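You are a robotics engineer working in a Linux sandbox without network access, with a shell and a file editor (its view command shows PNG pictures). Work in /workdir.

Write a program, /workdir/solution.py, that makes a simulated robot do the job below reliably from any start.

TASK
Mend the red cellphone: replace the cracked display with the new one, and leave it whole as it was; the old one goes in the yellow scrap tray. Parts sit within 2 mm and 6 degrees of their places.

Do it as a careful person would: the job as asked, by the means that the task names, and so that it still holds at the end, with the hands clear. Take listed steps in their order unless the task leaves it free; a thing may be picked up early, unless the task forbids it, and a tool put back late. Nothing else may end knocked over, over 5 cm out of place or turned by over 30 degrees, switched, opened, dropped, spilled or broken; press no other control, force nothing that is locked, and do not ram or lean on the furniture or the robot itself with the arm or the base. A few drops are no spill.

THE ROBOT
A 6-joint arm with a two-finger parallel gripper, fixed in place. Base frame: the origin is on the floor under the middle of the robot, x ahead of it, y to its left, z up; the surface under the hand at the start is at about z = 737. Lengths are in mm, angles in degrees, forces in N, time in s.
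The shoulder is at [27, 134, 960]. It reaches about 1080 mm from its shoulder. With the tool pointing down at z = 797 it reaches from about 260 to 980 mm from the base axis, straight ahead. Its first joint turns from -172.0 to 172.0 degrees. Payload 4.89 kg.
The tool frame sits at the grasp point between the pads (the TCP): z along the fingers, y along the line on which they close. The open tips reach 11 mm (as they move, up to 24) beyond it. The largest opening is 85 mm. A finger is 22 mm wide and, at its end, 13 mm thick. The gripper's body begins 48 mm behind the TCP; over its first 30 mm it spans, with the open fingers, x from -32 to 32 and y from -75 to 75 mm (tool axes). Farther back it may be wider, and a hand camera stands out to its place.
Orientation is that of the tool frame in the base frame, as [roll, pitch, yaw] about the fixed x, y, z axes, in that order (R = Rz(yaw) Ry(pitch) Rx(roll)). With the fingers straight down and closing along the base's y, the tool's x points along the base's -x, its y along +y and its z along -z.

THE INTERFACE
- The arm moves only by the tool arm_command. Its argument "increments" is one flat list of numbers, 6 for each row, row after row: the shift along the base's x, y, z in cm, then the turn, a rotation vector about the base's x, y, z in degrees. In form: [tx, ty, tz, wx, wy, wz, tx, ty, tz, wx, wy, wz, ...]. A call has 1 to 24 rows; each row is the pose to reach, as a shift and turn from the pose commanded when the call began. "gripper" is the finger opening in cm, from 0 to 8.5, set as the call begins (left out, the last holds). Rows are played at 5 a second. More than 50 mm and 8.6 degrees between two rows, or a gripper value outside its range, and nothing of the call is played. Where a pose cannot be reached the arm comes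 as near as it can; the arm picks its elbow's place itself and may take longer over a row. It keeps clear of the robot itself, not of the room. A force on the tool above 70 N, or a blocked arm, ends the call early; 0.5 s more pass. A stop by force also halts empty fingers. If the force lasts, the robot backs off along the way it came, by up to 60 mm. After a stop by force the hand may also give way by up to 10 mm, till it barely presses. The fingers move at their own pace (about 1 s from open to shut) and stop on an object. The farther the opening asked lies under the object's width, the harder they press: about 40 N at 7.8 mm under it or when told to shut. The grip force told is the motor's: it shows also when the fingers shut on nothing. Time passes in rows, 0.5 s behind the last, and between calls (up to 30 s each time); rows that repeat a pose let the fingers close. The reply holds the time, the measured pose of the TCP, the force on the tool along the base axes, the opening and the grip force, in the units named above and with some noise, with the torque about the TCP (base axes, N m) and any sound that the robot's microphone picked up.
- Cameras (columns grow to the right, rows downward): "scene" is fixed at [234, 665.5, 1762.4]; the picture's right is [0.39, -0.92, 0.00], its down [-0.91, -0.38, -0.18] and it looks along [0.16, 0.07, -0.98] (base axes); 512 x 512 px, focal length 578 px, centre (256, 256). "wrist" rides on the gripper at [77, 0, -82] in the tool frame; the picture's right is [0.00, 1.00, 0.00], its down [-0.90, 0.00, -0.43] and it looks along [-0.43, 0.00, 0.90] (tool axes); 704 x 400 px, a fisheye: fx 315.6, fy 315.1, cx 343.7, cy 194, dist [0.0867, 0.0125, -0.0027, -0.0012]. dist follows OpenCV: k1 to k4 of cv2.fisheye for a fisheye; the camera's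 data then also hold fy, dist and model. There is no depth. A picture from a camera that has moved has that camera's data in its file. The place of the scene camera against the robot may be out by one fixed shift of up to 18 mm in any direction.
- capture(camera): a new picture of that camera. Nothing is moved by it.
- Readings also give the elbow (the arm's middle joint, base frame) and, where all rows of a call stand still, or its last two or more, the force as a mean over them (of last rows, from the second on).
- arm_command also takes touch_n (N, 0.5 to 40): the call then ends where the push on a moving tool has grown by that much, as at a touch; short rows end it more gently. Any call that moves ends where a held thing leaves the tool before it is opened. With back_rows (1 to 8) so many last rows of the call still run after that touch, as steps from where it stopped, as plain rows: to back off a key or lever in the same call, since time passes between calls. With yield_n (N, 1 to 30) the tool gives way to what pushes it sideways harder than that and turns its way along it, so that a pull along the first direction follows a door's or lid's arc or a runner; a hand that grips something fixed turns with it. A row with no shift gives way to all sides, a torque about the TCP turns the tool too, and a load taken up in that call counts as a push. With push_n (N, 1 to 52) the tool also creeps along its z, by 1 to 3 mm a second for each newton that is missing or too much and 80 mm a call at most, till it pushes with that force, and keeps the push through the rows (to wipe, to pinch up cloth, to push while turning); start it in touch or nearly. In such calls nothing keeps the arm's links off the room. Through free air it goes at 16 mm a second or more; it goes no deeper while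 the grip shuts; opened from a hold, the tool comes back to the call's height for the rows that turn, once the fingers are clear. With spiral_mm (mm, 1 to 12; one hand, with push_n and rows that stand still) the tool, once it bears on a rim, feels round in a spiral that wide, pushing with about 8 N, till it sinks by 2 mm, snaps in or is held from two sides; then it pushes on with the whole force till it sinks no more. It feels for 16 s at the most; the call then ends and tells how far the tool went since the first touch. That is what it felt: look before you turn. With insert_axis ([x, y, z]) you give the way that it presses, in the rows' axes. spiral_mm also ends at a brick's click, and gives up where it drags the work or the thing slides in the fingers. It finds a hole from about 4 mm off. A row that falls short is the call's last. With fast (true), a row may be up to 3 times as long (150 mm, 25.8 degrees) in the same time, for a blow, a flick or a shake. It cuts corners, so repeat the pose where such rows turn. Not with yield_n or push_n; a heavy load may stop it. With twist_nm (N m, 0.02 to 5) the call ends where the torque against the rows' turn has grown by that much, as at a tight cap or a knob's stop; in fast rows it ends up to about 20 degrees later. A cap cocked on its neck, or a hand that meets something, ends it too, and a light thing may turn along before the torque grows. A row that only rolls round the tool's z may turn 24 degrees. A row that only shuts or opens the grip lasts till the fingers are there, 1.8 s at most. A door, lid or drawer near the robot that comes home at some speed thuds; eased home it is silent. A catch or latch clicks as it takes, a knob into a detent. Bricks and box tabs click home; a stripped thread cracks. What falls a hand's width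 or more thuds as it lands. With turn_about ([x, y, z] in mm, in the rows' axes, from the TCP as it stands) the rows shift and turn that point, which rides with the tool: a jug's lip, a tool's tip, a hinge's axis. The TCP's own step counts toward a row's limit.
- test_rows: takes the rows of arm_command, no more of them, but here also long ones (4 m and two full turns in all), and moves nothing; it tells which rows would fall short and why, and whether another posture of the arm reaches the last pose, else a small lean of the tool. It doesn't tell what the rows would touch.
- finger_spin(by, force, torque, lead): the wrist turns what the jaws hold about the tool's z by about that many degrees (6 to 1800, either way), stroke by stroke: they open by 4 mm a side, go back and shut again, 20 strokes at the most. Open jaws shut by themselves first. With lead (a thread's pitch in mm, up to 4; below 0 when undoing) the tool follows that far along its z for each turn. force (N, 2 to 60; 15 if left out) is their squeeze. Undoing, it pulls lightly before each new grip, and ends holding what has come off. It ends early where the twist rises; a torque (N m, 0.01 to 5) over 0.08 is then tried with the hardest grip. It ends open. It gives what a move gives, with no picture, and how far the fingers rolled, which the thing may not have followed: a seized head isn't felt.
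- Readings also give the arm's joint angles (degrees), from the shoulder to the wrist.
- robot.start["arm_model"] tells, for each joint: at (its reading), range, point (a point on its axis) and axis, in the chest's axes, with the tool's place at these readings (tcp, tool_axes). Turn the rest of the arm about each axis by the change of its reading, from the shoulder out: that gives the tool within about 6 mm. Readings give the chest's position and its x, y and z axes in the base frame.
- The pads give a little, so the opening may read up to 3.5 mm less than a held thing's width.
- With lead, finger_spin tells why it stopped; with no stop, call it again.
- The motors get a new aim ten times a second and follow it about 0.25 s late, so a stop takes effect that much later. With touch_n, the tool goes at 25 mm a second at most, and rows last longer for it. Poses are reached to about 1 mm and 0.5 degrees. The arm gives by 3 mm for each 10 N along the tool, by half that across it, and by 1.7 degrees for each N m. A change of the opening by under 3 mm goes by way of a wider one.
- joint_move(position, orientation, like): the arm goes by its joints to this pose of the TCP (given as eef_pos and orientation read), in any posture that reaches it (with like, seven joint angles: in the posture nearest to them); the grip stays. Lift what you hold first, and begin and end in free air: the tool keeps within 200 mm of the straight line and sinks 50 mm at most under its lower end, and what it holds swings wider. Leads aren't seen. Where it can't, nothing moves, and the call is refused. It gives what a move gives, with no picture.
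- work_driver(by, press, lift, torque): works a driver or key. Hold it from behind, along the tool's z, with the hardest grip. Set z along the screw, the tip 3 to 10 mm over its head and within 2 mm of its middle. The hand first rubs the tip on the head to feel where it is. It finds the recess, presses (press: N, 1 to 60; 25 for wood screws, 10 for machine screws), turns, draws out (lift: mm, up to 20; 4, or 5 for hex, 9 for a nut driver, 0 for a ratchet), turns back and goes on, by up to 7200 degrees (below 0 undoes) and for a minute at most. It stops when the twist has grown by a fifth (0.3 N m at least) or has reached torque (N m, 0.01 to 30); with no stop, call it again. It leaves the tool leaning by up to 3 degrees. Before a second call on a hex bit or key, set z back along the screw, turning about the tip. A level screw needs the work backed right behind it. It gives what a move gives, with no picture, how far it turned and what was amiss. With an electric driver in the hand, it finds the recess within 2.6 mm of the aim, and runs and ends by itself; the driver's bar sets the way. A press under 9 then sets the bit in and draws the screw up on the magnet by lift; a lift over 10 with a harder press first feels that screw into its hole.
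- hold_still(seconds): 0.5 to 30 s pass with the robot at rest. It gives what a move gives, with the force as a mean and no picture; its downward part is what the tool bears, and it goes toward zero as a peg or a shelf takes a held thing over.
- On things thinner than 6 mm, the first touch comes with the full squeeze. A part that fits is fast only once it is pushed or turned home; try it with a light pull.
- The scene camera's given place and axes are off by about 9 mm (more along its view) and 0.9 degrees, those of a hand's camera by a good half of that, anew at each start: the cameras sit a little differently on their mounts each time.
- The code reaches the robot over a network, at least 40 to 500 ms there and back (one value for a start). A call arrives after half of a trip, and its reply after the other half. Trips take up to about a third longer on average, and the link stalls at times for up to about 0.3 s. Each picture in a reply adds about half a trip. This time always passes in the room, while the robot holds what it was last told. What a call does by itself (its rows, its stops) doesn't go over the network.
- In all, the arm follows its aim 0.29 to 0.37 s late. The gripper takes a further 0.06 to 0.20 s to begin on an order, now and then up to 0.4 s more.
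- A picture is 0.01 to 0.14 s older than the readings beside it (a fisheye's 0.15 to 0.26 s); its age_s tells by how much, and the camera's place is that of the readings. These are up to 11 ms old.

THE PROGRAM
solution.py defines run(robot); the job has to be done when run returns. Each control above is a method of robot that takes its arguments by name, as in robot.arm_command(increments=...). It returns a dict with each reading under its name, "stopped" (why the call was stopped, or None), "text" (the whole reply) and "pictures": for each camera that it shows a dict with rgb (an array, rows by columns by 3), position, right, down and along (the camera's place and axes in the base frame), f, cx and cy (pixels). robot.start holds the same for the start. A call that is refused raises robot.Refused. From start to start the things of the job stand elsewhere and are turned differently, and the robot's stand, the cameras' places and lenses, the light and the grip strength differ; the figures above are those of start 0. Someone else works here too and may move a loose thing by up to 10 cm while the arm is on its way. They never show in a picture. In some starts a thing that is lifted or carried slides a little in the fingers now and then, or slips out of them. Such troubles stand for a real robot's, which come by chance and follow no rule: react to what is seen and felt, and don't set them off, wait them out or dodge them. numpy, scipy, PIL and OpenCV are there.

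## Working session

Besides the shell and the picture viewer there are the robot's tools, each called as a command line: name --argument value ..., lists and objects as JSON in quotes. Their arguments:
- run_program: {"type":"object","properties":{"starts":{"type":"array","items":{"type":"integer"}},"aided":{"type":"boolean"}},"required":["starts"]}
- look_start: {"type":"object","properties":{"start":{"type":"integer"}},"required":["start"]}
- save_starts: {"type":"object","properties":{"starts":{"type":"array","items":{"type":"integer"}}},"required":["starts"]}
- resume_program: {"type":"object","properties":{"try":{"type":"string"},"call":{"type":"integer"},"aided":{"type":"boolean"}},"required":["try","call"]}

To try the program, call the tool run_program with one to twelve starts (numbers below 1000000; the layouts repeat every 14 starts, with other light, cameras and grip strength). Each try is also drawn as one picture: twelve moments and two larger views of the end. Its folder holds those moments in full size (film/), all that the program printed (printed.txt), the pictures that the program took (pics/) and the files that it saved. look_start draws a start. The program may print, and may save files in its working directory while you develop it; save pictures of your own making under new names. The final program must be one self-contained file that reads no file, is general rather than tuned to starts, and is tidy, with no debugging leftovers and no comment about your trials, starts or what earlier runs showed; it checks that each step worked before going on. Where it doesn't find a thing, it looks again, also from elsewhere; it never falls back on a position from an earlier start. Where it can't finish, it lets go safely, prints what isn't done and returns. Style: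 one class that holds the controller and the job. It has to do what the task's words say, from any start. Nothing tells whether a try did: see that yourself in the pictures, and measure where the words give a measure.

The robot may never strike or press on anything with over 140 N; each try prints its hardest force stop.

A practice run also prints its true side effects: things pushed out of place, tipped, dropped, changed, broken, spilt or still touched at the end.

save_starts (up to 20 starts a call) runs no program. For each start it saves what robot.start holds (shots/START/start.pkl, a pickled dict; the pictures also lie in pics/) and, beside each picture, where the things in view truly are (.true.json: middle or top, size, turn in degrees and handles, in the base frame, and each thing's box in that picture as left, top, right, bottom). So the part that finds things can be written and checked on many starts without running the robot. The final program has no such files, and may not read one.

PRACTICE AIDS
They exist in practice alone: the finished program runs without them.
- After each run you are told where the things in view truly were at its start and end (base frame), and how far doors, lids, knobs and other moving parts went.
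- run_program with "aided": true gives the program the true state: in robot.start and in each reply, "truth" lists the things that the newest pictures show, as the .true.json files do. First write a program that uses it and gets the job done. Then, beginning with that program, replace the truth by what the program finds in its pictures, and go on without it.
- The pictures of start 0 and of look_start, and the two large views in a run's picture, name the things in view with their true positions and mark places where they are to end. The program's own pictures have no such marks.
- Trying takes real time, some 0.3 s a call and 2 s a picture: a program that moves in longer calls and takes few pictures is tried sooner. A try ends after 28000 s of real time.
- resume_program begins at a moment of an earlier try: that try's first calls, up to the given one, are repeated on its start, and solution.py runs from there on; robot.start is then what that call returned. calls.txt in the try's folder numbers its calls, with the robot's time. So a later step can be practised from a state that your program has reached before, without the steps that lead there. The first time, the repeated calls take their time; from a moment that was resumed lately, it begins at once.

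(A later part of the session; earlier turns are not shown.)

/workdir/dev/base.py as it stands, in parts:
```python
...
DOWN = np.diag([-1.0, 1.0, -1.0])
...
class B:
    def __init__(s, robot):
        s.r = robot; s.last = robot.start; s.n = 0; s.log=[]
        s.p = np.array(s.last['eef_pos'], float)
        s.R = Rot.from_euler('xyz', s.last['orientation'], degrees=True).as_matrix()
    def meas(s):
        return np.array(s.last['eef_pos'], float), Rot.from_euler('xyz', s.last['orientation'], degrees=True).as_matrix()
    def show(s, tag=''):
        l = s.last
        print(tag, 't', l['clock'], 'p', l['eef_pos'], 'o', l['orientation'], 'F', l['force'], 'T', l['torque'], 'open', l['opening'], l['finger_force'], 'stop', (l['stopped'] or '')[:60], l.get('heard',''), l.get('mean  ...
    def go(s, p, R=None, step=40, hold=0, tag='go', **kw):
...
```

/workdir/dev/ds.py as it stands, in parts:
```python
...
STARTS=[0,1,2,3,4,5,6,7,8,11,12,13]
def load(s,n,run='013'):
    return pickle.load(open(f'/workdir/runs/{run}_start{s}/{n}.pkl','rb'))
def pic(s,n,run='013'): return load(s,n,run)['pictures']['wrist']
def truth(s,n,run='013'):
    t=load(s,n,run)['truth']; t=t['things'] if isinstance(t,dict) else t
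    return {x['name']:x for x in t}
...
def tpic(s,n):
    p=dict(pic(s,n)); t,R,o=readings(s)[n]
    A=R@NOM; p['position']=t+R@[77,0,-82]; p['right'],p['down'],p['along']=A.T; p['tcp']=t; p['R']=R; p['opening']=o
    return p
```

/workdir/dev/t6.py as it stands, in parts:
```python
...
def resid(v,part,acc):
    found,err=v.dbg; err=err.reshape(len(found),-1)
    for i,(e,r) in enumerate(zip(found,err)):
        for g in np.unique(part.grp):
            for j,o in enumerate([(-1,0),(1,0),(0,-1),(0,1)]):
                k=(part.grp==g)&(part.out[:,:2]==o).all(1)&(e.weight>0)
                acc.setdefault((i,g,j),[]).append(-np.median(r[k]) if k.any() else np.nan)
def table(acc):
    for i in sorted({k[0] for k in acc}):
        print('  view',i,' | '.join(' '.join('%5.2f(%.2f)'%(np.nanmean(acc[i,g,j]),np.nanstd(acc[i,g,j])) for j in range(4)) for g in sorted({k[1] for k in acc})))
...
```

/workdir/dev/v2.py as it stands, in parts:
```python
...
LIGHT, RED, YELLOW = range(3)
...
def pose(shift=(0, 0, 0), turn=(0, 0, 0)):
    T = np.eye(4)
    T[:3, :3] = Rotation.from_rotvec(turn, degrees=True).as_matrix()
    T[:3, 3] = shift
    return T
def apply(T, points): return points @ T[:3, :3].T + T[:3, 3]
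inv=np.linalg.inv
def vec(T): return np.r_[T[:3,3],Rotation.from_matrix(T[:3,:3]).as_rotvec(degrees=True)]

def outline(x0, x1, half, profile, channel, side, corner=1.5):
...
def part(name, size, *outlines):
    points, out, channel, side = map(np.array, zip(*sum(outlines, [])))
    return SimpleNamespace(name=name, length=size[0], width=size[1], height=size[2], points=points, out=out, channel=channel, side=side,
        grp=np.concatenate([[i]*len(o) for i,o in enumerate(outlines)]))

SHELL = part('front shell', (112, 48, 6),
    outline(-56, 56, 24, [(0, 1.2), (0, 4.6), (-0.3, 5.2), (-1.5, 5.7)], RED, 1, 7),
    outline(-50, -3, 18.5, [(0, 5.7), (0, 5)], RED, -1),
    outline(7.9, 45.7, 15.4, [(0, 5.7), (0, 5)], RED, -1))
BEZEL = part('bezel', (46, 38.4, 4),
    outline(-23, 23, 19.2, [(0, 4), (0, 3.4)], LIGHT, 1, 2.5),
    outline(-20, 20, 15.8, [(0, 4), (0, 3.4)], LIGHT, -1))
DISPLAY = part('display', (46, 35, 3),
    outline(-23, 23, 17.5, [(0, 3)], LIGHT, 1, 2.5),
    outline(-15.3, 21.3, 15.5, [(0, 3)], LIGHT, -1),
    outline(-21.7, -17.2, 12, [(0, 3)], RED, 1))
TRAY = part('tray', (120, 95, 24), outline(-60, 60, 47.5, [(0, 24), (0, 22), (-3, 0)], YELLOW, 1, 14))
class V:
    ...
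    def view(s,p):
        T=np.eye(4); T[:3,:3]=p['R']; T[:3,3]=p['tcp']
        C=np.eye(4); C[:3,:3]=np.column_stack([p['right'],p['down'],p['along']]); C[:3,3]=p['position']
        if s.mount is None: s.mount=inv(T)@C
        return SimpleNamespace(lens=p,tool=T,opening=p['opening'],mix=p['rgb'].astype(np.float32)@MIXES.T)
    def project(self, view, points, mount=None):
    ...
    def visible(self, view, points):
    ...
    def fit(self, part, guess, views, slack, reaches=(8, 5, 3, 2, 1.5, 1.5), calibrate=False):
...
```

View /tmp/b.png

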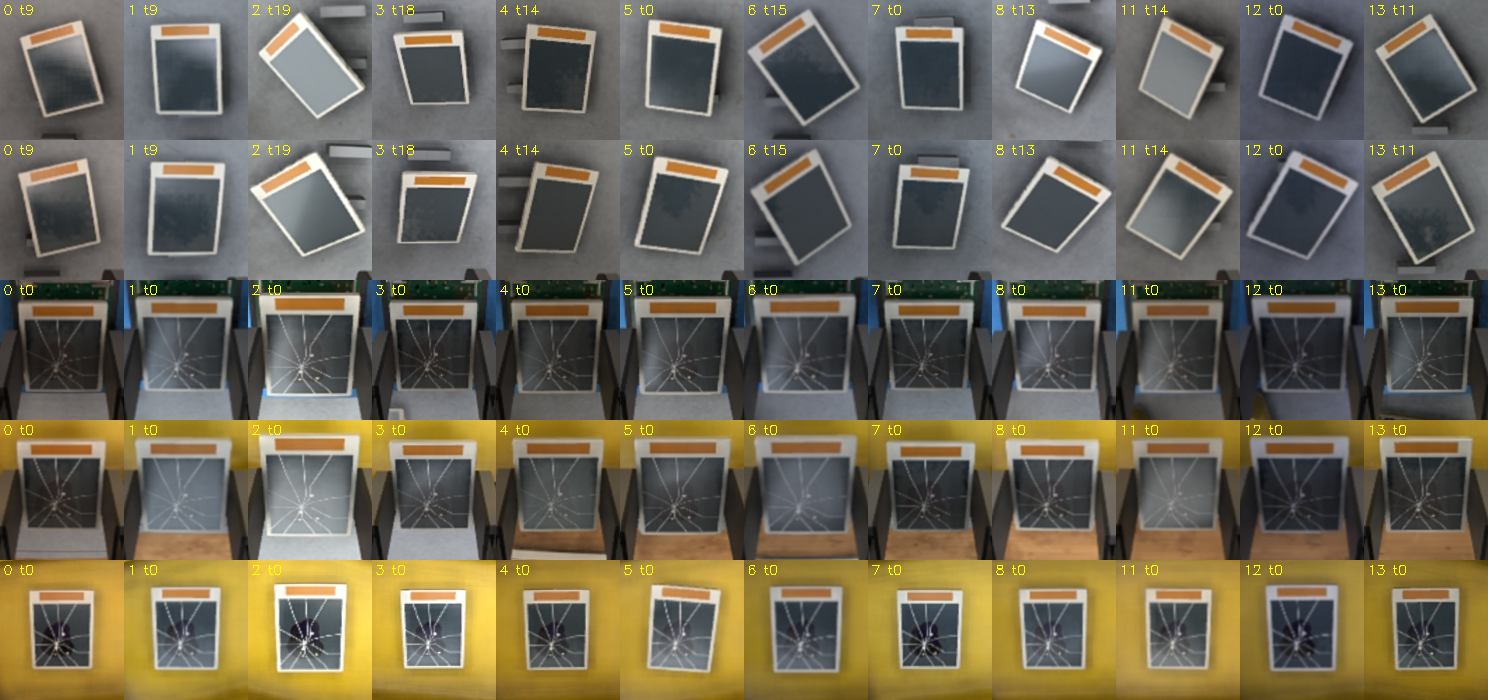

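```bash
cd /workdir; python - <<'EOF'
s=open('dev/v2.py').read()
s=s.replace("outline(-23, 23, 19.2, [(0, 4), (0, 3.4)], LIGHT, 1, 2.5)","outline(-22.8, 22.75, 19.05, [(0, 4), (0, 3.6)], LIGHT, 1, 2.5)")
s=s.replace("outline(-20, 20, 15.8, [(0, 4), (0, 3.4)], LIGHT, -1)","outline(-20, 19.85, 15.4, [(0, 4), (0, 3.6)], LIGHT, -1)")
s=s.replace("outline(-23, 23, 17.5, [(0, 3)], LIGHT, 1, 2.5)","outline(-22.85, 22.7, 17.33, [(0, 3)], LIGHT, 1, 2.5)")
s=s.replace("outline(-15.3, 21.3, 15.5, [(0, 3)], LIGHT, -1)","outline(-15.5, 21, 15.3, [(0, 3)], LIGHT, -1)")
s=s.replace("outline(-21.7, -17.2, 12, [(0, 3)], RED, 1)","outline(-21.7, -17.3, 11.85, [(0, 3)], RED, 1)")
open('dev/v2.py','w').write(s)
EOF
cat > dev/t10.py <<'EOF'
import sys,time,warnings; sys.path.insert(0,'dev'); warnings.simplefilter('ignore')
from ds import *; from v2 import *; from t6 import resid,table
np.set_printoptions(precision=2,suppress=True,linewidth=200)
M=pickle.load(open('dev/MT2.pkl','rb'))
def grips(s):
    out=[]
    for l in open(f'runs/013_start{s}/printed.txt'):
        m=re.search(r'^grip t ([\d.]+) p (\[.*?\]) o (\[.*?\])',l)
        if m:
            T=np.eye(4); T[:3,3]=eval(m[2]); T[:3,:3]=Rot.from_euler('xyz',eval(m[3]),degrees=True).as_matrix(); out.append(T)
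    return out[::2]
for P,gi,home,names in [(SHELL,0,350,['sh_grip','sh_hand0','sh_hand1']),(BEZEL,1,375,['bz_hand0','bz_hand1','bz_hand2']),(DISPLAY,2,375,['cd_hand0','tray'])]:
    for n in names:
        out=[]; acc={}
        for s in STARTS:
            v=V(); w=v.view(tpic(s,n)); v.mount=M[s]
            H=inv(grips(s)[gi])@pose([home,700,759]); H[1,3]=0
            G=w.tool@H
            T,q=v.fit(P,G,[w],(3,.3,3,.3,5,.3),reaches=(5,4,3,2,1.5,1.5)); resid(v,P,acc)
            out.append(np.r_[vec(inv(G)@T),q])
        out=np.array(out); print(n); print('  x',out[:,0]); print('  z',out[:,2]); print('  pitch',out[:,4]); print('  y',out[:,1]); print('  yaw',out[:,5]); print('  q',out[:,6]); table(acc)
EOF
python dev/t10.py
```

```text
sh_grip
  x [-0.21 -0.09 -0.04 -0.54 -0.07 -0.06 -0.41 -0.25 -0.17 -0.41 -0.18 -0.19]
  z [ 0.11  0.07 -0.03  0.24 -0.06  0.02  0.04  0.23  0.04 -0.11  0.06  0.08]
  pitch [ 0.2   0.12  0.13 -0.05  0.21  0.1   0.22  0.08  0.   -0.    0.2   0.1 ]
  y [ 0.05 -0.24 -0.07 -0.2  -0.   -0.04  0.1  -0.    0.06  0.07  0.09  0.04]
  yaw [ 0.05 -0.02 -0.01 -0.01 -0.04  0.01 -0.1  -0.03 -0.03 -0.03 -0.01 -0.06]
  q [0.85 0.91 0.89 0.87 0.82 0.86 0.87 0.86 0.93 0.85 0.83 0.83]
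  view 0 -0.46(0.60) -0.01(0.05)  0.04(0.05)  0.04(0.08) | -0.02(0.14)  0.02(0.28) -0.02(0.08)  0.04(0.08) |  0.32(0.18)  0.40(0.32) -0.05(0.07) -0.13(0.06)
sh_hand0
  x [-0.1  -0.03  0.   -0.46  0.04  0.13 -0.29 -0.01  0.   -0.21  0.15 -0.01]
  z [-0.11 -0.06 -0.14  0.05 -0.18 -0.2  -0.12  0.05 -0.22 -0.38 -0.3  -0.19]
  pitch [ 0.09  0.07  0.1  -0.1   0.18  0.    0.17  0.02 -0.11 -0.05  0.12  0.01]
  y [ 0.04 -0.27 -0.06 -0.21 -0.03 -0.04  0.11 -0.03  0.03  0.03  0.04  0.04]
  yaw [ 0.06  0.01 -0.01 -0.02 -0.06  0.   -0.05 -0.05 -0.03  0.01 -0.02 -0.01]
  q [0.85 0.91 0.86 0.87 0.87 0.92 0.87 0.89 0.91 0.91 0.84 0.9 ]
  view 0 -0.48(0.38)  0.01(0.06)  0.02(0.06)  0.02(0.07) |  0.09(0.08) -0.90(0.27)  0.06(0.12) -0.11(0.12) |  0.27(0.16) -0.02(0.33) -0.04(0.14)  0.11(0.04)
sh_hand1
  x [-0.12 -0.04  0.   -0.43  0.01  0.09 -0.36 -0.06 -0.09 -0.45  0.07 -0.16]
  z [-0.28 -0.18 -0.2  -0.04 -0.28 -0.24 -0.26 -0.18 -0.23 -0.32 -0.25 -0.2 ]
  pitch [ 0.13 -0.01  0.08 -0.08  0.18  0.08  0.07  0.17 -0.11  0.03  0.25  0.16]
  y [ 0.02 -0.27 -0.07 -0.22 -0.02 -0.06  0.1  -0.04  0.03  0.03  0.04  0.03]
  yaw [ 0.07  0.   -0.   -0.01 -0.06  0.11 -0.03 -0.01  0.02 -0.01 -0.01  0.01]
  q [0.86 0.94 0.88 0.89 0.92 0.92 0.88 0.94 0.96 0.85 0.77 0.91]
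  view 0 -0.70(0.33)  0.10(0.11) -0.05(0.04) -0.10(0.07) |  0.12(0.12) -0.71(0.25)  0.19(0.06)  0.23(0.07) |  0.29(0.21)  0.16(0.29)  0.06(0.08)  0.15(0.08)
bz_hand0
  x [ 0.35 -0.34  0.3  -0.27 -0.04 -0.43 -0.03  0.18 -0.82 -0.09  0.12  0.05]
  z [-0.54 -0.42 -0.79 -0.63 -0.69 -0.46 -0.35 -0.54 -0.56 -0.92 -0.38 -0.69]
  pitch [0.16 0.16 0.5  0.43 0.71 0.98 0.61 0.22 0.05 0.04 0.43 0.12]
  y [ 0.05 -0.22 -0.07 -0.15 -0.   -0.06  0.13 -0.04  0.07  0.07  0.1   0.07]
  yaw [-0.06 -0.01 -0.05 -0.08 -0.08  0.03 -0.03 -0.05 -0.02  0.   -0.05 -0.06]
  q [0.77 0.73 0.88 0.73 0.7  0.77 0.76 0.84 0.71 0.84 0.67 0.78]
  view 0 -0.13(0.29) -0.10(0.07) -0.07(0.09) -0.06(0.10) |  0.04(0.36)  0.53(0.43)  0.12(0.15)  0.08(0.26)
bz_hand1
  x [ 0.82  0.03  0.61  0.55  0.21  0.28  0.44  0.59 -0.31  0.05  0.63  0.23]
  z [-1.1  -0.62 -1.18 -1.77 -1.01 -1.23 -0.82 -1.13 -0.9  -1.07 -0.84 -0.93]
  pitch [-0.41  0.55  0.04 -0.51  0.46  0.12  0.6  -0.21  0.32 -0.36  0.5   0.08]
  y [ 0.05 -0.26 -0.05 -0.12 -0.03 -0.09  0.05  0.   -0.01  0.05  0.03  0.  ]
  yaw [-0.06 -0.03 -0.08 -0.05 -0.06  0.03 -0.01 -0.06  0.04  0.02  0.01 -0.02]
  q [0.83 0.64 0.85 0.51 0.68 0.82 0.63 0.77 0.71 0.83 0.68 0.86]
  view 0 -0.22(0.28) -0.15(0.15) -0.02(0.16) -0.17(0.08) |  0.29(0.33)  0.39(0.39)  0.03(0.32)  0.28(0.16)
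bz_hand2
  x [ 0.65 -0.09  0.3   0.16  0.1  -0.02  0.31  0.38 -0.59 -0.    0.44  0.16]
  z [-0.89 -0.73 -0.97 -1.22 -0.85 -0.91 -0.86 -0.85 -0.84 -1.06 -0.83 -0.86]
  pitch [-0.24 -0.07 -0.17 -0.08  0.48  0.22  0.02 -0.04 -0.33 -0.4   0.11  0.05]
  y [ 0.04 -0.25 -0.06 -0.19 -0.01 -0.05  0.12 -0.01  0.03  0.05  0.06  0.02]
  yaw [-0.    0.01 -0.06 -0.08 -0.08  0.05 -0.04 -0.04  0.02  0.04 -0.02 -0.03]
  q [0.97 0.92 0.97 0.83 0.93 0.98 0.94 0.98 0.88 0.96 0.94 0.96]
  view 0  0.03(0.19) -0.07(0.04) -0.01(0.11) -0.07(0.09) | -0.10(0.28)  0.34(0.35)  0.02(0.12)  0.07(0.08)
cd_hand0
  x [-0.19 -0.38 -0.18 -0.37  0.08 -0.02 -0.35 -0.11 -0.52 -0.2   0.12 -0.34]
  z [-0.38 -0.22 -0.39 -0.24 -0.56 -0.22 -0.42 -0.18 -0.41 -0.32 -0.35 -0.29]
  pitch [ 0.22 -0.08  0.37 -0.25 -0.15 -0.56  0.1  -0.37  0.02  0.37 -0.03  0.02]
  y [ 0.04 -0.25 -0.07 -0.22 -0.01 -0.03  0.11 -0.04  0.06  0.03  0.06  0.04]
  yaw [-0.06 -0.02  0.08 -0.07  0.06 -0.12 -0.16  0.    0.03 -0.01  0.02  0.14]
  q [0.95 0.94 0.95 0.95 0.9  0.95 0.87 0.95 0.96 0.87 0.89 0.9 ]
  view 0  0.27(0.27) -0.10(0.25) -0.24(0.15) -0.25(0.10) | -0.08(0.22)  0.02(0.12)  0.15(0.10)  0.12(0.10) | -0.07(0.19)  0.01(0.11) -0.04(0.24)  0.02(0.15)
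tray
  x [ 0.08 -0.22 -0.09 -0.09  0.05  0.22 -0.1   0.   -0.32  0.31  0.36 -0.23]
  z [-0.66 -0.38 -0.53 -0.6  -0.51 -0.51 -0.71 -0.32 -0.65 -1.03 -0.49 -0.44]
  pitch [-0.15 -0.32  0.31 -0.51 -0.18 -0.87 -0.09 -0.59 -0.13 -0.14 -0.2  -0.03]
  y [ 0.03 -0.24 -0.09 -0.2  -0.   -0.04  0.12 -0.03  0.02  0.01  0.06 -0.01]
  yaw [-0.07  0.01  0.08 -0.02  0.04 -0.07 -0.13  0.03  0.04  0.   -0.01  0.11]
  q [0.87 0.85 0.96 0.86 0.79 0.94 0.78 0.84 0.92 0.75 0.81 0.93]
  view 0  0.57(0.38) -0.11(0.27) -0.25(0.12) -0.37(0.16) | -0.04(0.19)  0.01(0.10)  0.19(0.13)  0.30(0.13) | -0.03(0.18) -0.01(0.13)  0.06(0.20)  0.20(0.18)
```

```bash
cd /workdir; cat >> dev/v2.py <<'EOF'
    def plan_view(self, view, centre, radius):
        span = np.arange(-radius, radius + 1.0)
        points = np.dstack([*np.meshgrid(span, span, indexing='ij'), np.zeros((len(span), len(span)))]) + centre
        uv = np.float32(self.project(view, points))
        return cv2.remap(view.mix, uv[..., 0], uv[..., 1], cv2.INTER_LINEAR, borderMode=cv2.BORDER_REPLICATE), self.visible(view, points)
    def search(self, part, view, centre, radius, count=4):
        margin = int(np.hypot(part.length, part.width) / 2) + 2
        level, seen = self.plan_view(view, np.add(centre, (0, 0, part.height)), radius + margin)
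        level = cv2.GaussianBlur(level, (0, 0), part.width / 40)
        slope = np.stack(np.gradient(level, axis=(0, 1)))
        slope *= seen[..., None] / (np.hypot(*slope) + 2)
        slope = np.ascontiguousarray(np.moveaxis(slope, 3, 1), np.float32)
        size = 2 * radius + 1
        best, best_yaw = np.zeros((size, size), np.float32), np.zeros((size, size))
        for yaw in range(0, 360, 4):
            turn = pose(turn=(0, 0, yaw))
            fields = np.tensordot(np.float32(turn[:2, :2].T), slope, 1)
            spots = np.rint(apply(turn, part.points[:, 0])).astype(int) + margin
            score = np.zeros_like(best)
            for (i, j, _), out, channel, side in zip(spots, part.out, part.channel, part.side):
                patch = fields[abs(out[1]), channel, i:i + size, j:j + size]
                (np.subtract if side * out.sum() > 0 else np.add)(score, patch, out=score)
            best_yaw[score > best] = yaw
            best = np.maximum(best, score)
        guesses = []
        for _ in range(count):
            i, j = np.unravel_index(np.argmax(best), best.shape)
            guesses.append((pose(np.add(centre, (i - radius, j - radius, 0)), (0, 0, best_yaw[i, j])), best[i, j] / len(spots)))
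            cv2.circle(best, (int(j), int(i)), 15, 0, -1)
        return guesses
EOF
cat > dev/t11.py <<'EOF'
import sys,time,warnings; sys.path.insert(0,'dev'); warnings.simplefilter('ignore')
from ds import *; from v2 import *
np.set_printoptions(precision=2,suppress=True,linewidth=200)
M=pickle.load(open('dev/MT2.pkl','rb'))
P={'S':SHELL,'B':BEZEL,'D':DISPLAY,'T':TRAY}[sys.argv[1]]; n=sys.argv[2]; key=sys.argv[3]; z=float(sys.argv[4])
for s in STARTS:
    v=V(); w=v.view(tpic(s,n)); v.mount=M[s]; t0=time.time()
    t=truth(s,n).get(key); c=np.array(t['centre']) if t else np.zeros(3)
    o=[]
    for G,sc in v.search(P,w,(350,700,z),220,3):
        T,q=v.fit(P,G,[w],(5,5,5,10,10,5),reaches=(4,3,2,1.5))
        o.append('d%4.0f y%4.0f s%.2f q%.2f'%(np.linalg.norm(G[:2,3]-c[:2]),(vec(G)[5]-(t['yaw'] if t else 0)+90)%360-180,sc,q))
    print(s,' | '.join(o),round(time.time()-t0,1))
EOF
(python dev/t11.py D survey 'new display' 742; echo; python dev/t11.py S survey2 'red front shell' 737) > /tmp/o1 & (python dev/t11.py B survey2 'display bezel' 737; echo; python dev/t11.py T survey 'yellow scrap tray' 737) > /tmp/o2; wait; cat /tmp/o1; echo; cat /tmp/o2
```

```text
0 d   2 y-177 s0.49 q0.66 | d 373 y  83 s0.39 q0.39 | d 139 y 171 s0.39 q0.63 4.0
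1 d 133 y-180 s0.41 q0.65 | d 161 y  88 s0.40 q0.49 | d   1 y   4 s0.39 q0.97 2.1
2 d   0 y  -1 s0.65 q1.00 | d 103 y 143 s0.43 q0.60 | d 104 y -41 s0.42 q0.67 3.1
3 d   0 y  -4 s0.67 q1.00 | d 126 y-180 s0.45 q0.67 | d 125 y  -4 s0.42 q0.72 3.3
4 d   1 y  -2 s0.54 q1.00 | d 139 y  10 s0.41 q0.63 | d 141 y-170 s0.40 q0.66 2.8
5 d   0 y   1 s0.88 q1.00 | d 136 y   9 s0.43 q0.61 | d 117 y-171 s0.42 q0.62 2.6
6 d 138 y -34 s0.39 q0.46 | d 175 y  58 s0.36 q0.39 | d 337 y  62 s0.36 q0.30 2.4
7 d   0 y  -2 s0.81 q1.00 | d 119 y-178 s0.42 q0.59 | d 118 y  -2 s0.41 q0.65 3.4
8 d   0 y  -4 s0.80 q1.00 | d 125 y -60 s0.39 q0.36 | d 113 y  24 s0.39 q0.62 3.5
11 d   1 y  -1 s0.83 q0.99 | d 107 y  23 s0.39 q0.59 | d 128 y  27 s0.37 q0.61 3.4
12 d   1 y  -3 s0.79 q0.89 | d 124 y-155 s0.41 q0.48 | d 122 y  21 s0.38 q0.45 3.7
13 d   0 y   2 s0.57 q1.00 | d 153 y -30 s0.42 q0.63 | d 263 y  46 s0.41 q0.41 3.6

0 d   1 y   0 s0.88 q1.00 | d  52 y-176 s0.53 q0.60 | d  52 y-176 s0.52 q0.41 5.5
1 d   1 y   0 s0.89 q1.00 | d  52 y-176 s0.55 q0.61 | d  51 y-176 s0.51 q0.45 4.9
2 d   1 y   0 s0.92 q1.00 | d  52 y-176 s0.56 q0.61 | d  50 y-176 s0.51 q0.48 4.9
3 d   0 y   0 s0.90 q1.00 | d  54 y-180 s0.55 q0.61 | d  50 y-176 s0.50 q0.46 5.4
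4 d   1 y   0 s0.89 q1.00 | d  53 y-180 s0.53 q0.60 | d  51 y-176 s0.50 q0.46 5.1
5 d   1 y   0 s0.90 q1.00 | d  53 y-180 s0.54 q0.61 | d  51 y-176 s0.51 q0.42 5.7
6 d   1 y   0 s0.88 q1.00 | d  53 y-176 s0.52 q0.54 | d  51 y-176 s0.52 q0.45 5.6
7 d   1 y   0 s0.89 q1.00 | d  52 y-180 s0.54 q0.60 | d  52 y-176 s0.50 q0.47 6.6
8 d   1 y   0 s0.89 q1.00 | d  53 y-176 s0.54 q0.60 | d  50 y-176 s0.50 q0.46 6.8
11 d   1 y   0 s0.88 q1.00 | d  53 y-176 s0.52 q0.60 | d  52 y-176 s0.50 q0.47 5.7
12 d   1 y   0 s0.86 q1.00 | d  52 y-180 s0.52 q0.59 | d  52 y-176 s0.49 q0.45 3.5
13 d   1 y   0 s0.88 q1.00 | d  52 y-176 s0.52 q0.61 | d  51 y-176 s0.51 q0.46 3.4

0 d 118 y  92 s0.74 q0.81 | d 128 y -88 s0.65 q0.81 | d 201 y   0 s0.63 q0.86 3.6
1 d 119 y -88 s0.72 q0.79 | d 130 y  88 s0.64 q0.66 | d 227 y   0 s0.64 q0.94 3.0
2 d 120 y  92 s0.74 q0.70 | d 223 y  36 s0.73 q0.69 | d 129 y  88 s0.72 q0.73 2.6
3 d   1 y   0 s0.90 q0.98 | d 224 y  -4 s0.73 q0.78 | d 156 y   0 s0.70 q0.64 2.6
4 d 118 y  92 s0.74 q0.79 | d 243 y   0 s0.71 q0.91 | d 129 y -88 s0.64 q0.61 2.7
5 d 119 y -92 s0.74 q0.81 | d 226 y  -8 s0.73 q0.76 | d 129 y -88 s0.69 q0.75 2.9
6 d 119 y -88 s0.67 q0.74 | d 129 y -88 s0.66 q0.71 | d 246 y   0 s0.61 q0.84 3.3
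7 d 235 y   0 s0.73 q0.65 | d 120 y  92 s0.73 q0.84 | d 131 y  88 s0.64 q0.77 3.3
8 d 232 y -28 s0.71 q0.90 | d 119 y  92 s0.71 q0.84 | d 243 y   0 s0.62 q0.86 3.3
11 d 221 y -28 s0.69 q0.84 | d 120 y  92 s0.65 q0.73 | d 130 y  88 s0.64 q0.81 3.0
12 d 238 y 156 s0.73 q0.89 | d 120 y  88 s0.67 q0.73 | d 130 y  88 s0.64 q0.76 3.7
13 d 119 y -92 s0.67 q0.75 | d 129 y  88 s0.64 q0.74 | d 252 y   0 s0.59 q0.80 3.3

0 d   2 y  91 s0.84 q0.88 | d  25 y  91 s0.52 q0.45 | d  19 y  -1 s0.50 q0.37 3.7
1 d   3 y  91 s0.86 q0.92 | d  27 y -89 s0.56 q0.50 | d  13 y  91 s0.52 q0.55 4.7
2 d   2 y -88 s0.88 q0.98 | d  20 y  92 s0.65 q0.58 | d  19 y   0 s0.54 q0.50 4.6
3 d   2 y  90 s0.89 q0.99 | d  34 y  94 s0.61 q0.21 | d  17 y   2 s0.56 q0.59 4.3
4 d   4 y  90 s0.76 q0.81 | d  25 y  90 s0.52 q0.34 | d  17 y 178 s0.51 q0.37 4.3
5 d   5 y -92 s0.77 q0.86 | d  28 y  88 s0.52 q0.45 | d  18 y   0 s0.50 q0.47 4.3
6 d   2 y -92 s0.82 q0.80 | d  18 y   0 s0.51 q0.44 | d  26 y -88 s0.50 q0.29 4.2
7 d   4 y  89 s0.83 q0.78 | d  25 y -91 s0.54 q0.34 | d  20 y  -3 s0.53 q0.47 4.3
8 d   3 y -90 s0.86 q0.81 | d  25 y  90 s0.55 q0.38 | d  19 y-178 s0.54 q0.44 4.0
11 d   3 y -89 s0.79 q0.82 | d  18 y  -1 s0.54 q0.53 | d  23 y -89 s0.53 q0.36 5.1
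12 d   3 y  88 s0.83 q0.80 | d  19 y   0 s0.53 q0.45 | d  26 y  88 s0.52 q0.30 5.7
13 d   3 y -89 s0.84 q0.82 | d  19 y-177 s0.62 q0.50 | d  18 y 179 s0.57 q0.49 5.6
```

```bash
cd /workdir; cat > dev/t12.py <<'EOF'
import sys,time,warnings; sys.path.insert(0,'dev'); warnings.simplefilter('ignore')
from ds import *; from v2 import *
np.set_printoptions(precision=1,suppress=True,linewidth=200)
M=pickle.load(open('dev/MT2.pkl','rb'))
def full(v,P,ws,c):
    best=[]
    for G,sc in v.search(P,ws[0],c,25,2):
        T,q=v.fit(P,G,ws[:1],(5,5,3,10,10,5),reaches=(6,4,3,2))
        T,q=v.fit(P,T,ws,(5,5,5,10,10,5),reaches=(10,7,5,3,2,1.5,1.5)); best.append((q,T,sc))
    return max(best,key=lambda b:b[0])
def cracks(v,T,w):
    g=np.dstack([*np.meshgrid(np.arange(-11,17,.4),np.arange(-11,11,.4),indexing='ij'),np.full((70,55),3.)])
    uv=np.float32(v.project(w,apply(T,g))); im=cv2.remap(w.mix[...,0],uv[...,0],uv[...,1],cv2.INTER_LINEAR)
    im=cv2.GaussianBlur(im,(0,0),1); d=cv2.morphologyEx(im,cv2.MORPH_TOPHAT,np.ones((7,7),np.uint8))
    return np.percentile(d,93)
for s in STARTS:
    v=V(); ws=[v.view(tpic(s,n)) for n in ('nd0','nd1')]; v.mount=M[s]
    t=truth(s,'nd0')['new display']; c=np.array(t['centre'])
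    q,T,sc=full(v,DISPLAY,ws,(c[0]+7,c[1]-5,742))
    cor=apply(T,np.array([[a,b,0] for a in(-23,23) for b in (-17.5,17.5)]))
    print(s,'d',apply(T,np.array([0,0,1.5]))-c,'yaw %.1f'%(np.degrees(np.arctan2(T[1,0],T[0,0]))-t['yaw']-90),'tilt %.1f'%np.degrees(np.arccos(T[2,2])),t['tilt'],'low %.1f'%cor[:,2].min(),t['foot_top_z'],'q%.2f s%.2f'%(q,sc),'slopes',np.degrees(np.arcsin(T[2,:2])),end=' ')
    print('cr',np.array([cracks(v,T,w) for w in ws]),end=' ')
    q,T,sc=full(v,BEZEL,ws,(c[0]+7,c[1]-5,742)); print('asbezel %.2f'%q,end=' ')
    ws=[v.view(tpic(s,n)) for n in ('bz_mat0','bz_mat1')]; c=np.array(truth(s,'bz_mat0')['display bezel']['centre'])
    q,T,sc=full(v,BEZEL,ws,(c[0]+7,c[1]-5,737)); print('bez %.2f z%.1f t%.1f'%(q,T[2,3],np.degrees(np.arccos(T[2,2]))),end=' ')
    q,T,sc=full(v,DISPLAY,ws,(c[0]+7,c[1]-5,737)); print('asdisp %.2f'%q,end=' ')
    ws=[v.view(tpic(s,n)) for n in ('cd_hand0',)]
    q,T,sc=full(v,BEZEL,ws,(323,700,759)); print('keypad %.2f'%q,end=' ')
    w=v.view(tpic(s,'cd_in')); w2=v.view(tpic(s,'ph3')); print('cr',np.array([cracks(v,pose([375,700,759]),x) for x in (w,w2)]))
EOF
python dev/t12.py
```

```text
0 d [ 0.1 -0.2 -1.4] yaw 1.0 tilt 10.4 9 low 735.4 [737.0, 749.0] q0.99 s0.84 slopes [10.1 -2.5] cr [2.4 2.7] asbezel 0.48 bez 1.00 z736.0 t0.5 asdisp 0.41 keypad 0.53 cr [37.2 24. ]
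1 d [ 0.4  0.3 -1.1] yaw -0.0 tilt 10.8 9 low 735.1 [737.0, 747.0] q0.96 s0.85 slopes [10.8 -0.1] cr [2.1 2.3] asbezel 0.46 bez 0.99 z736.0 t0.3 asdisp 0.40 keypad 0.48 cr [42.4 32. ]
2 d [-0.2 -0.2 -0.9] yaw 0.5 tilt 18.4 19 low 735.9 [737.0, 751.0] q0.97 s0.67 slopes [ 0.7 18.4] cr [0.6 0.7] asbezel 0.53 bez 0.97 z736.1 t0.7 asdisp 0.43 keypad 0.59 cr [46.2 27.3]
3 d [ 0.3  0.1 -0.1] yaw 0.5 tilt 17.5 18 low 736.4 [737.0, 754.0] q0.99 s0.64 slopes [-17.5   0.5] cr [0.8 2.6] asbezel 0.36 bez 0.96 z736.5 t1.2 asdisp 0.44 keypad 0.49 cr [51.  27.2]
4 d [ 0.5 -0.4 -0.2] yaw 0.4 tilt 13.9 14 low 736.0 [737.0, 750.0] q0.96 s0.78 slopes [  3.  -13.6] cr [1.7 0.5] asbezel 0.49 bez 1.00 z736.8 t1.3 asdisp 0.40 keypad 0.46 cr [38.6 24.3]
5 d [-0.1 -0.5 -1.4] yaw 0.4 tilt 0.9 0 low 742.7 [744.0, 747.0] q0.97 s0.86 slopes [0.9 0.1] cr [1.2 1.1] asbezel 0.44 bez 0.97 z736.1 t0.8 asdisp 0.40 keypad 0.49 cr [42.8 29.8]
6 d [-0.2 -0.3 -0.5] yaw 0.4 tilt 16.1 15 low 736.1 [737.0, 749.0] q0.90 s0.64 slopes [  0.4 -16.1] cr [1.8 0.5] asbezel 0.35 bez 0.98 z736.6 t0.6 asdisp 0.36 keypad 0.33 cr [28.7 23.9]
7 d [ 0.2  0.  -1.6] yaw -0.2 tilt 0.9 0 low 742.5 [744.0, 747.0] q0.99 s0.85 slopes [0.8 0.4] cr [1.4 1.2] asbezel 0.46 bez 0.98 z736.8 t0.9 asdisp 0.42 keypad 0.49 cr [43.7 25.4]
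8 d [ 0.3  0.4 -1.7] yaw 0.3 tilt 12.8 13 low 735.7 [737.0, 751.0] q0.92 s0.71 slopes [-12.8   0.1] cr [0.4 0.6] asbezel 0.43 bez 1.00 z736.6 t0.2 asdisp 0.44 keypad 0.44 cr [34.8 32.4]
11 d [ 0.3 -0.2 -1.4] yaw 1.1 tilt 13.9 14 low 736.0 [737.0, 752.0] q0.96 s0.54 slopes [-5.7 12.6] cr [0.5 0.6] asbezel 0.36 bez 1.00 z736.3 t0.9 asdisp 0.43 keypad 0.50 cr [32.6 21.3]
12 d [ 0.3  0.2 -1.6] yaw -0.1 tilt 0.6 0 low 742.6 [744.0, 747.0] q0.93 s0.89 slopes [ 0.6 -0.1] cr [0.9 0.8] asbezel 0.45 bez 1.00 z736.3 t1.1 asdisp 0.43 keypad 0.39 cr [34.  20.3]
13 d [-0.1 -0.2 -0.8] yaw 1.1 tilt 12.1 11 low 735.7 [737.0, 751.0] q1.00 s0.85 slopes [10.4 -6. ] cr [1.1 2.6] asbezel 0.45 bez 1.00 z735.8 t0.5 asdisp 0.44 keypad 0.48 cr [33.6 27.8]
```

```bash
cd /workdir; cp dev/base.py solution.py; cat >> solution.py <<'EOF'
def run(robot):
    b=B(robot); b.show=lambda *a:None; rng=np.random.default_rng(0); log=[]
    b.go([375,700,830],DOWN,hold=1)
    for size in [0.15,0.3,0.6,1.2,3,8]:
        for k in range(24):
            d=rng.normal(size=3); d*=size/np.linalg.norm(d)
            if size>2 and (b.p+d)[2]<815: d[2]=abs(d[2])
            b.go(b.p+d,hold=1); log.append([size,*d,*(b.meas()[0]-b.p),*Rot.from_matrix(b.meas()[1]@b.R.T).as_rotvec(degrees=True)])
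    for k in range(24):
        d=np.array([0,0,4.*(-1)**k]); b.go(b.p+d,step=0.7,touch_n=2); log.append([-4,*d,*(b.meas()[0]-b.p),*Rot.from_matrix(b.meas()[1]@b.R.T).as_rotvec(degrees=True)])
    np.save('log.npy',log)
EOF
```

```text
(no output)
```

run_program --starts '[0]' --aided true

```text
start 0: the program ran to its end; ended at 208 s after 169 calls; force stops 0; side effects: none; picture: runs/014_start0/film.png
truly, at the start (base frame, mm): keypad middle [323.0, 700.0, 762.0], turned -90.0 degrees; new display middle [278.0, 832.0, 743.0], turned -77.0 degrees; cellphone body middle [350.0, 700.0, 756.0], turned -90.0 degrees; display bezel middle [375.0, 700.0, 761.0], turned -90.0 degrees; red front shell middle [350.0, 700.0, 762.0], turned -90.0 degrees; cracked display middle [375.0, 700.0, 761.0], turned -90.0 degrees; scrap top [452.0, 572.0, 741.0], turned -85.0 degrees; orange cloth middle [349.0, 309.0, 749.0]; yellow neck ring middle [552.0, 193.0, 740.0], turned -90.0 degrees; mist pump middle [555.0, 115.0, 749.0], turned 174.0 degrees; pink cloth middle [534.0, 363.0, 752.0]; purple bottle middle [552.0, 25.0, 787.0], turned -90.0 degrees; leaflet middle [724.0, 25.0, 868.0], turned -90.0 degrees
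truly, at the end (base frame, mm): keypad middle [323.0, 700.0, 762.0], turned -90.0 degrees; new display middle [278.0, 832.0, 743.0], turned -77.0 degrees; cellphone body middle [350.0, 700.0, 756.0], turned -90.0 degrees; display bezel middle [375.0, 700.0, 761.0], turned -90.0 degrees; red front shell middle [350.0, 700.0, 762.0], turned -90.0 degrees; cracked display middle [375.0, 700.0, 761.0], turned -90.0 degrees; scrap top [452.0, 572.0, 741.0], turned -85.0 degrees; yellow scrap tray middle [452.0, 572.0, 749.0], turned -85.0 degrees; pink cloth middle [534.0, 363.0, 752.0]; leaflet middle [765.0, 693.0, 868.0], turned -91.0 degrees; orange cloth middle [349.0, 309.0, 749.0]
```

```bash
cd /workdir; python -c "
import numpy as np
np.set_printoptions(precision=2,suppress=True,linewidth=200)
L=np.load('runs/014_start0/log.npy')
for s in [0.15,0.3,0.6,1.2,3,8,-4]:
    l=L[L[:,0]==s]; e=l[:,4:7]; de=np.diff(e,axis=0); d=l[1:,1:4]
    print(s,'mean',e.mean(0),'sd',e.std(0),'sd diff',de.std(0),'corr d,de',np.array([np.polyfit(d[:,i],de[:,i],1)[0] if d[:,i].std()>0 else 0 for i in range(3)]),'rot',l[:,7:].std(0))
print(L[:12,1:7]); print(L[48:60,1:7]); print(L[-12:,1:7])
"
```

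```text
0.15 mean [-0.09  0.25 -0.3 ] sd [0.68 0.81 0.39] sd diff [0.49 0.49 0.5 ] corr d,de [-0.63  2.03  2.08] rot [0. 0. 0.]
0.3 mean [ 0.25 -0.09 -0.58] sd [0.32 0.56 0.54] sd diff [0.41 0.62 0.63] corr d,de [ 0.28  0.14 -1.52] rot [0. 0. 0.]
0.6 mean [ 0.44  0.01 -0.33] sd [0.56 0.4  0.58] sd diff [0.54 0.53 0.74] corr d,de [-0.   -0.12  0.21] rot [0. 0. 0.]
1.2 mean [ 0.35  0.01 -0.61] sd [0.48 0.53 0.41] sd diff [0.56 0.63 0.45] corr d,de [ 0.05 -0.17 -0.54] rot [0. 0. 0.]
3 mean [ 0.2   0.01 -0.44] sd [0.67 0.39 0.61] sd diff [0.83 0.43 0.43] corr d,de [-0.09  0.01  0.02] rot [0. 0. 0.]
8 mean [ 0.31  0.2  -0.7 ] sd [0.81 0.42 0.53] sd diff [0.85 0.43 0.69] corr d,de [ 0.01 -0.02 -0.01] rot [0. 0. 0.]
-4 mean [ 0.19  0.36 -0.27] sd [0.55 0.63 0.47] sd diff [0.77 0.73 0.63] corr d,de [ 0.    0.   -0.01] rot [0. 0. 0.]
[[ 0.03 -0.03  0.14 -1.83  2.73 -0.14]
 [ 0.02 -0.12  0.08 -1.25  1.25 -0.53]
 [ 0.11  0.08 -0.06 -1.36  1.17 -0.47]
 [-0.13 -0.07  0.   -0.83  0.44 -0.27]
 [-0.13 -0.01 -0.07  0.4   0.85 -0.2 ]
 [-0.11 -0.08 -0.05  0.52  0.93 -0.15]
 [ 0.05  0.14 -0.02  0.46  0.8  -0.13]
 [ 0.13 -0.06  0.03  0.33  0.86 -0.17]
 [ 0.12  0.01 -0.1   0.21  0.65 -1.17]
 [-0.13 -0.07  0.03  0.35 -0.19 -0.  ]
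 [-0.15 -0.03 -0.02 -0.41 -0.66 -0.18]
 [ 0.12  0.05  0.08 -0.53 -0.7  -0.26]]
[[ 0.1  -0.11 -0.58  0.22  0.45 -0.47]
 [-0.05 -0.36  0.48  0.67 -0.39  0.45]
 [-0.19  0.06 -0.57  0.76 -0.45  0.91]
 [-0.2  -0.   -0.57  0.86 -0.34  0.28]
 [ 0.15 -0.05 -0.58  1.71  0.01  0.06]
 [-0.58  0.12 -0.07  0.99  0.58 -0.07]
 [-0.17 -0.07  0.57  0.16  0.36 -0.44]
 [-0.02  0.03 -0.6  -0.12 -0.68 -0.04]
 [ 0.46  0.25  0.3   0.02 -0.73  0.37]
 [ 0.03  0.56  0.22  0.19  0.11  0.04]
 [ 0.23 -0.06 -0.55  0.06  0.17 -1.41]
 [ 0.28 -0.53 -0.07  0.08 -0.4  -0.24]]
[[ 0.    0.    4.    0.74  1.06 -0.19]
 [ 0.    0.   -4.   -0.26 -0.34 -0.39]
 [ 0.    0.    4.    0.84 -0.94 -0.19]
 [ 0.    0.   -4.    0.64 -0.04  0.71]
 [ 0.    0.    4.   -0.06  0.66  0.71]
 [ 0.    0.   -4.    0.74  0.86 -0.69]
 [ 0.    0.    4.    0.64  0.66 -0.79]
 [ 0.    0.   -4.    0.74  0.16 -0.19]
 [ 0.    0.    4.    0.74  0.16 -0.39]
 [ 0.    0.   -4.    0.94  0.16 -0.69]
 [ 0.    0.    4.   -0.36 -0.44  0.51]
 [ 0.    0.   -4.    0.64  0.06 -0.09]]
```

```bash
cd /workdir; cat > dev/main.py <<'EOF'
"""Replace the cracked display of the red cellphone.

The front shell and the bezel come off and wait on the mat, the cracked display
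goes into the scrap tray, and the new display, the bezel and the shell go in.
Things are found by fitting their outlines to pictures of the hand camera, which
is first calibrated on the phone. Heights are found by touch, and the latches are
checked by their sound.

Poses are 4 x 4 matrices in mm and degrees. The frame of a part lies in the middle
of its underside, with z up and x toward the end of the phone that has the display.
"""
from collections import namedtuple

import cv2
import numpy as np
from numpy.linalg import inv, norm
from scipy.spatial.transform import Rotation

Outline = namedtuple('Outline', 'points outward channel side')
Part = namedtuple('Part', 'name length width height seat play rails outline')
View = namedtuple('View', 'levels lens tool opening')
Edges = namedtuple('Edges', 'points pixels normals weights seen')


def pose(shift=(0, 0, 0), turn=(0, 0, 0)):
    """The pose with this shift and rotation vector."""
    result = np.eye(4)
    result[:3, :3] = Rotation.from_rotvec(turn, degrees=True).as_matrix()
    result[:3, 3] = shift
    return result


def turn_of(frame):
    return Rotation.from_matrix(frame[:3, :3]).as_rotvec(degrees=True)


def yaw_of(frame):
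    return np.degrees(np.arctan2(frame[1, 0], frame[0, 0]))


def tilt_of(frame):
    return np.degrees(np.arccos(min(abs(frame[2, 2]), 1)))


def flat(frame, height):
    """The frame laid level at this height."""
    return pose((*frame[:2, 3], height), (0, 0, yaw_of(frame)))


def raised(frame, by):
    return pose((0, 0, by)) @ frame


def carry(frame, points):
    return np.asarray(points) @ frame[:3, :3].T + frame[:3, 3]


def wrap(angle):
    return (angle + 180) % 360 - 180


def finger_reach(opening):
    """How far the fingertips reach beyond the TCP."""
    return np.interp(opening, (0, 20, 35.5, 38.6, 42.6, 48.4, 56.4, 70.2, 85.1),
                     (23.7, 24.2, 23.1, 22.65, 22.15, 21.3, 19.8, 16.2, 10.8))


def outline(*rectangles):
    """Samples along rectangles (x from, x to, half width, corner, profile, channel, side).

    The profile lists (outward, z) points of the rim's cross section. The side is 1
    where the channel's colour lies inside the rectangle, -1 where it lies outside.
    """
    samples = []
    for x0, x1, half, corner, profile, channel, side in rectangles:
        profile = np.array(profile + profile[-1:] * (4 - len(profile)), float)
        for outward, start, end in (((-1, 0), (x0, -half), (x0, half)), ((1, 0), (x1, -half), (x1, half)),
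                                    ((0, -1), (x0, -half), (x1, -half)), ((0, 1), (x0, half), (x1, half))):
            span = np.subtract(end, start)
            for along in np.linspace(corner, norm(span) - corner, int(norm(span) / 2.5)):
                xy = start + span * along / norm(span) + profile[:, :1] * outward
                samples.append((np.c_[xy, profile[:, 1]], (*outward, 0), channel, side))
    return Outline(*map(np.array, zip(*samples)))


LIGHT, RED, YELLOW = range(3)
CHANNELS = np.float32([[1 / 3, 1 / 3, 1 / 3], [1, -1, 0], [0, 1, -1]])

# seat: the part's place along the phone; play: how far above it the part may stop and
# still be in; rails: the finger opening that presses a latching part home.
SHELL = Part('front shell', 112, 48, 6, seat=0, play=1.2, rails=39, outline=outline(
    (-56, 56, 24, 7, [(0, 1.2), (0, 4.6), (-0.3, 5.2), (-1.5, 5.7)], RED, 1),
    (-50, -3, 18.5, 1.5, [(0, 5.7), (0, 5)], RED, -1),
    (7.9, 45.7, 15.4, 1.5, [(0, 5.7), (0, 5)], RED, -1)))
BEZEL = Part('bezel', 46, 38.4, 4, seat=25, play=0.9, rails=30, outline=outline(
    (-22.8, 22.75, 19.05, 2.5, [(0, 4), (0, 3.6)], LIGHT, 1),
    (-20, 19.85, 15.4, 1.5, [(0, 4), (0, 3.6)], LIGHT, -1)))
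NEW = Part('new display', 46, 35, 3, seat=25, play=0.6, rails=None, outline=outline(
    (-22.85, 22.7, 17.33, 2.5, [(0, 3)], LIGHT, 1),
    (-15.5, 21, 15.3, 1.5, [(0, 3)], LIGHT, -1),
    (-21.7, -17.3, 11.85, 1.5, [(0, 3)], RED, 1)))
OLD = NEW._replace(name='cracked display')
TRAY = Part('scrap tray', 120, 95, 24, seat=None, play=None, rails=None, outline=outline(
    (-60, 60, 47.5, 14, [(0, 24), (0, 22), (-3, 0)], YELLOW, 1)))

DOWN = pose(turn=(0, 180, 0))   # tool pointing down, with the camera on the -x side
ROUGH_TABLE = 737.0             # first guess of the table's height
BOARD_OVER_MAT = 22.0
BOARD_OVER_HOLDER = 8.0
HOLDER = (70, 37)               # half length and half width
TRAY_FLOOR = 4.0
MAP_RADIUS, MAP_CELL = 260, 2.0
ROUNDS = 12                     # rounds of looking and acting that one step may take

# How far a fit may stray from its guess: along x, y, z and about x, y, z.
LEVEL = (15, 15, 15, 0.01, 0.01, 5)
FREE = (5, 5, 5, 10, 10, 5)
MOUNT = (6, 6, 6, 0.6, 0.6, 0.6)


class Trouble(Exception):
    """An action did not work out; its step looks again and goes on from what it sees."""


class Mender:
    def __init__(self, robot):
        self.robot = robot
        self.note(robot.start)
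        self.aim = self.tool[:3, 3].copy()
        self.mount = inv(self.tool) @ self.camera_of(robot.start['pictures']['wrist'])
        self.mat = ROUGH_TABLE
        self.phone = None       # frame of the front shell in its place
        self.clutter = None     # map of the places where nothing may be laid
        self.where = {}         # last known pose of each thing
        self.held = None        # the part in the hand, its pose there, the opening on it
        self.in_hand = None
        self.span = None
        self.latched = False
        self.failed_grips = 0

    # ---------------------------------------------------------------- the job

    def run(self):
        steps = (('find the phone', self.find_phone),
                 ('find the new display, the tray and room to work', self.find_supplies),
                 ('take the front shell off', lambda: self.take_off(SHELL)),
                 ('take the bezel off', lambda: self.take_off(BEZEL)),
                 ('put the cracked display in the scrap tray', self.scrap),
                 ('fit the new display', lambda: self.install(NEW)),
                 ('fit the bezel', lambda: self.install(BEZEL)),
                 ('fit the front shell', lambda: self.install(SHELL)),
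                 ('see that the cracked display is still in the tray', self.scrap))
        for number, (name, step) in enumerate(steps):
            if not self.work(name, step):
                print('Not done:', '; '.join(name for name, _ in steps[number:]))
                break
        else:
            print('The phone is mended and the cracked display is in the tray.')
        self.work('move the hand clear', self.withdraw)

    def work(self, name, step):
        """Repeat a step till it sees that its aim is reached."""
        self.latched, self.failed_grips = False, 0
        for _ in range(ROUNDS):
            try:
                self.let_go()
                if step():
                    return True
            except (Trouble, self.robot.Refused) as trouble:
                print(f'{name}: {trouble}')
        return False

    def find_phone(self):
        for spot in self.phone_spots():
            self.travel(self.eye_pose(spot, 310, -65), opening=85)
            found = self.sightings(SHELL, self.picture(), spot, 250, (BOARD_OVER_MAT,), cell=2)
            if found:
                self.calibrate(found[0])
                self.feel_height()
                return True
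        raise Trouble('the phone is not to be seen')

    def find_supplies(self):
        views = list(self.overviews(0))
        self.map_clutter(views)
        for part in (TRAY, NEW):
            if part.name not in self.where:
                self.locate(part, views)
        return True

    def take_off(self, part):
        frame = self.locate(part)
        if self.on_mat(frame):
            return True
        self.pick(part, frame)
        self.lay()
        return False

    def scrap(self):
        tray = self.locate(TRAY)
        frame = self.locate(OLD)
        inside = np.abs(carry(inv(tray) @ frame, self.corners(OLD)))
        if (inside < (TRAY.length / 2, TRAY.width / 2, TRAY.height)).all():
            return True
        self.pick(OLD, frame)
        self.drop_in_tray(tray)
        return False

    def install(self, part):
        frame = self.locate(part)
        if self.seated(part, frame):
            if part.rails is None or self.latched:
                return True
            if self.press(part):
                return False
        true_grip = self.pick(part, frame) and self.on_mat(frame)
        if not (true_grip and self.insert(part)):
            self.lay()
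        return False

    def withdraw(self):
        self.shift((0, 0, max(self.mat + 200 - self.aim[2], 1)), step=25, opening=85)
        return True

    # ---------------------------------------------------------------- places

    def home(self, part):
        return self.phone @ pose((part.seat, 0, 0))

    def seated(self, part, frame):
        error = inv(self.home(part)) @ frame
        return norm(error[:2, 3]) < 1.4 and abs(error[2, 3]) < 1.8 and norm(turn_of(error)) < 3

    def on_mat(self, frame):
        return tilt_of(frame) < 3 and abs(frame[2, 3] - self.mat) < 2.5

    @staticmethod
    def corners(part):
        return np.array([(x * part.length / 2, y * part.width / 2, 0) for x in (-1, 1) for y in (-1, 1)])

    def ground(self, points):
        """Height of the mat, the holder or the phone under these points."""
        offset = np.abs(carry(inv(self.phone), points)[:, :2])
        board = self.phone[2, 3]
        return np.select([(offset < (SHELL.length / 2, SHELL.width / 2)).all(1), (offset < HOLDER).all(1)],
                         [board, board - BOARD_OVER_HOLDER], self.mat)

    def map_clutter(self, views):
        """Mark all that isn't bare mat, which is told by its colour."""
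        total, count = 0, 0
        for view in views:
            levels, seen = self.plan_view(view, flat(self.phone, self.mat), MAP_RADIUS, MAP_CELL)
            total = total + seen[..., None] * levels[..., 1:] / (levels[..., :1] + 10)
            count = count + seen
        colour = total / np.maximum(count, 1)[..., None]
        middle = (slice(len(colour) // 4, -len(colour) // 4),) * 2
        odd = norm(colour - np.median(colour[middle][count[middle] > 0], axis=0), axis=2) > 0.15
        odd = cv2.morphologyEx(np.uint8(odd | (count == 0)), cv2.MORPH_OPEN, np.ones((7, 7), np.uint8))
        labels = cv2.connectedComponents(1 - odd)[1]
        self.clutter = np.uint8(labels != np.argmax(np.bincount(labels[middle].ravel(), 1 - odd[middle].ravel())))
        self.block(self.clutter, self.phone, *HOLDER)

    def block(self, chart, frame, half_length, half_width):
        box = [(x * half_length, y * half_width, 0) for x, y in ((-1, -1), (-1, 1), (1, 1), (1, -1))]
        cells = (carry(inv(self.phone) @ frame, box)[:, 1::-1] + MAP_RADIUS) / MAP_CELL
        cv2.fillConvexPoly(chart, np.int32(np.rint(cells)), 1)

    def free_spot(self, part):
        """A near place on the mat with room for the part and the fingers, over a clear way."""
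        chart = self.clutter.copy()
        for other in (SHELL, BEZEL, NEW, OLD, TRAY):
            if other is not part and other.name in self.where:
                self.block(chart, self.where[other.name], other.length / 2 + 5, other.width / 2 + 10)

        def covered(half_length, half_width):
            size = (int(half_width / MAP_CELL) * 2 + 1, int(half_length / MAP_CELL) * 2 + 1)
            return 1 - cv2.blur(np.float32(1 - chart), size, borderType=cv2.BORDER_CONSTANT)

        cells = np.moveaxis(np.indices(chart.shape), 0, -1)
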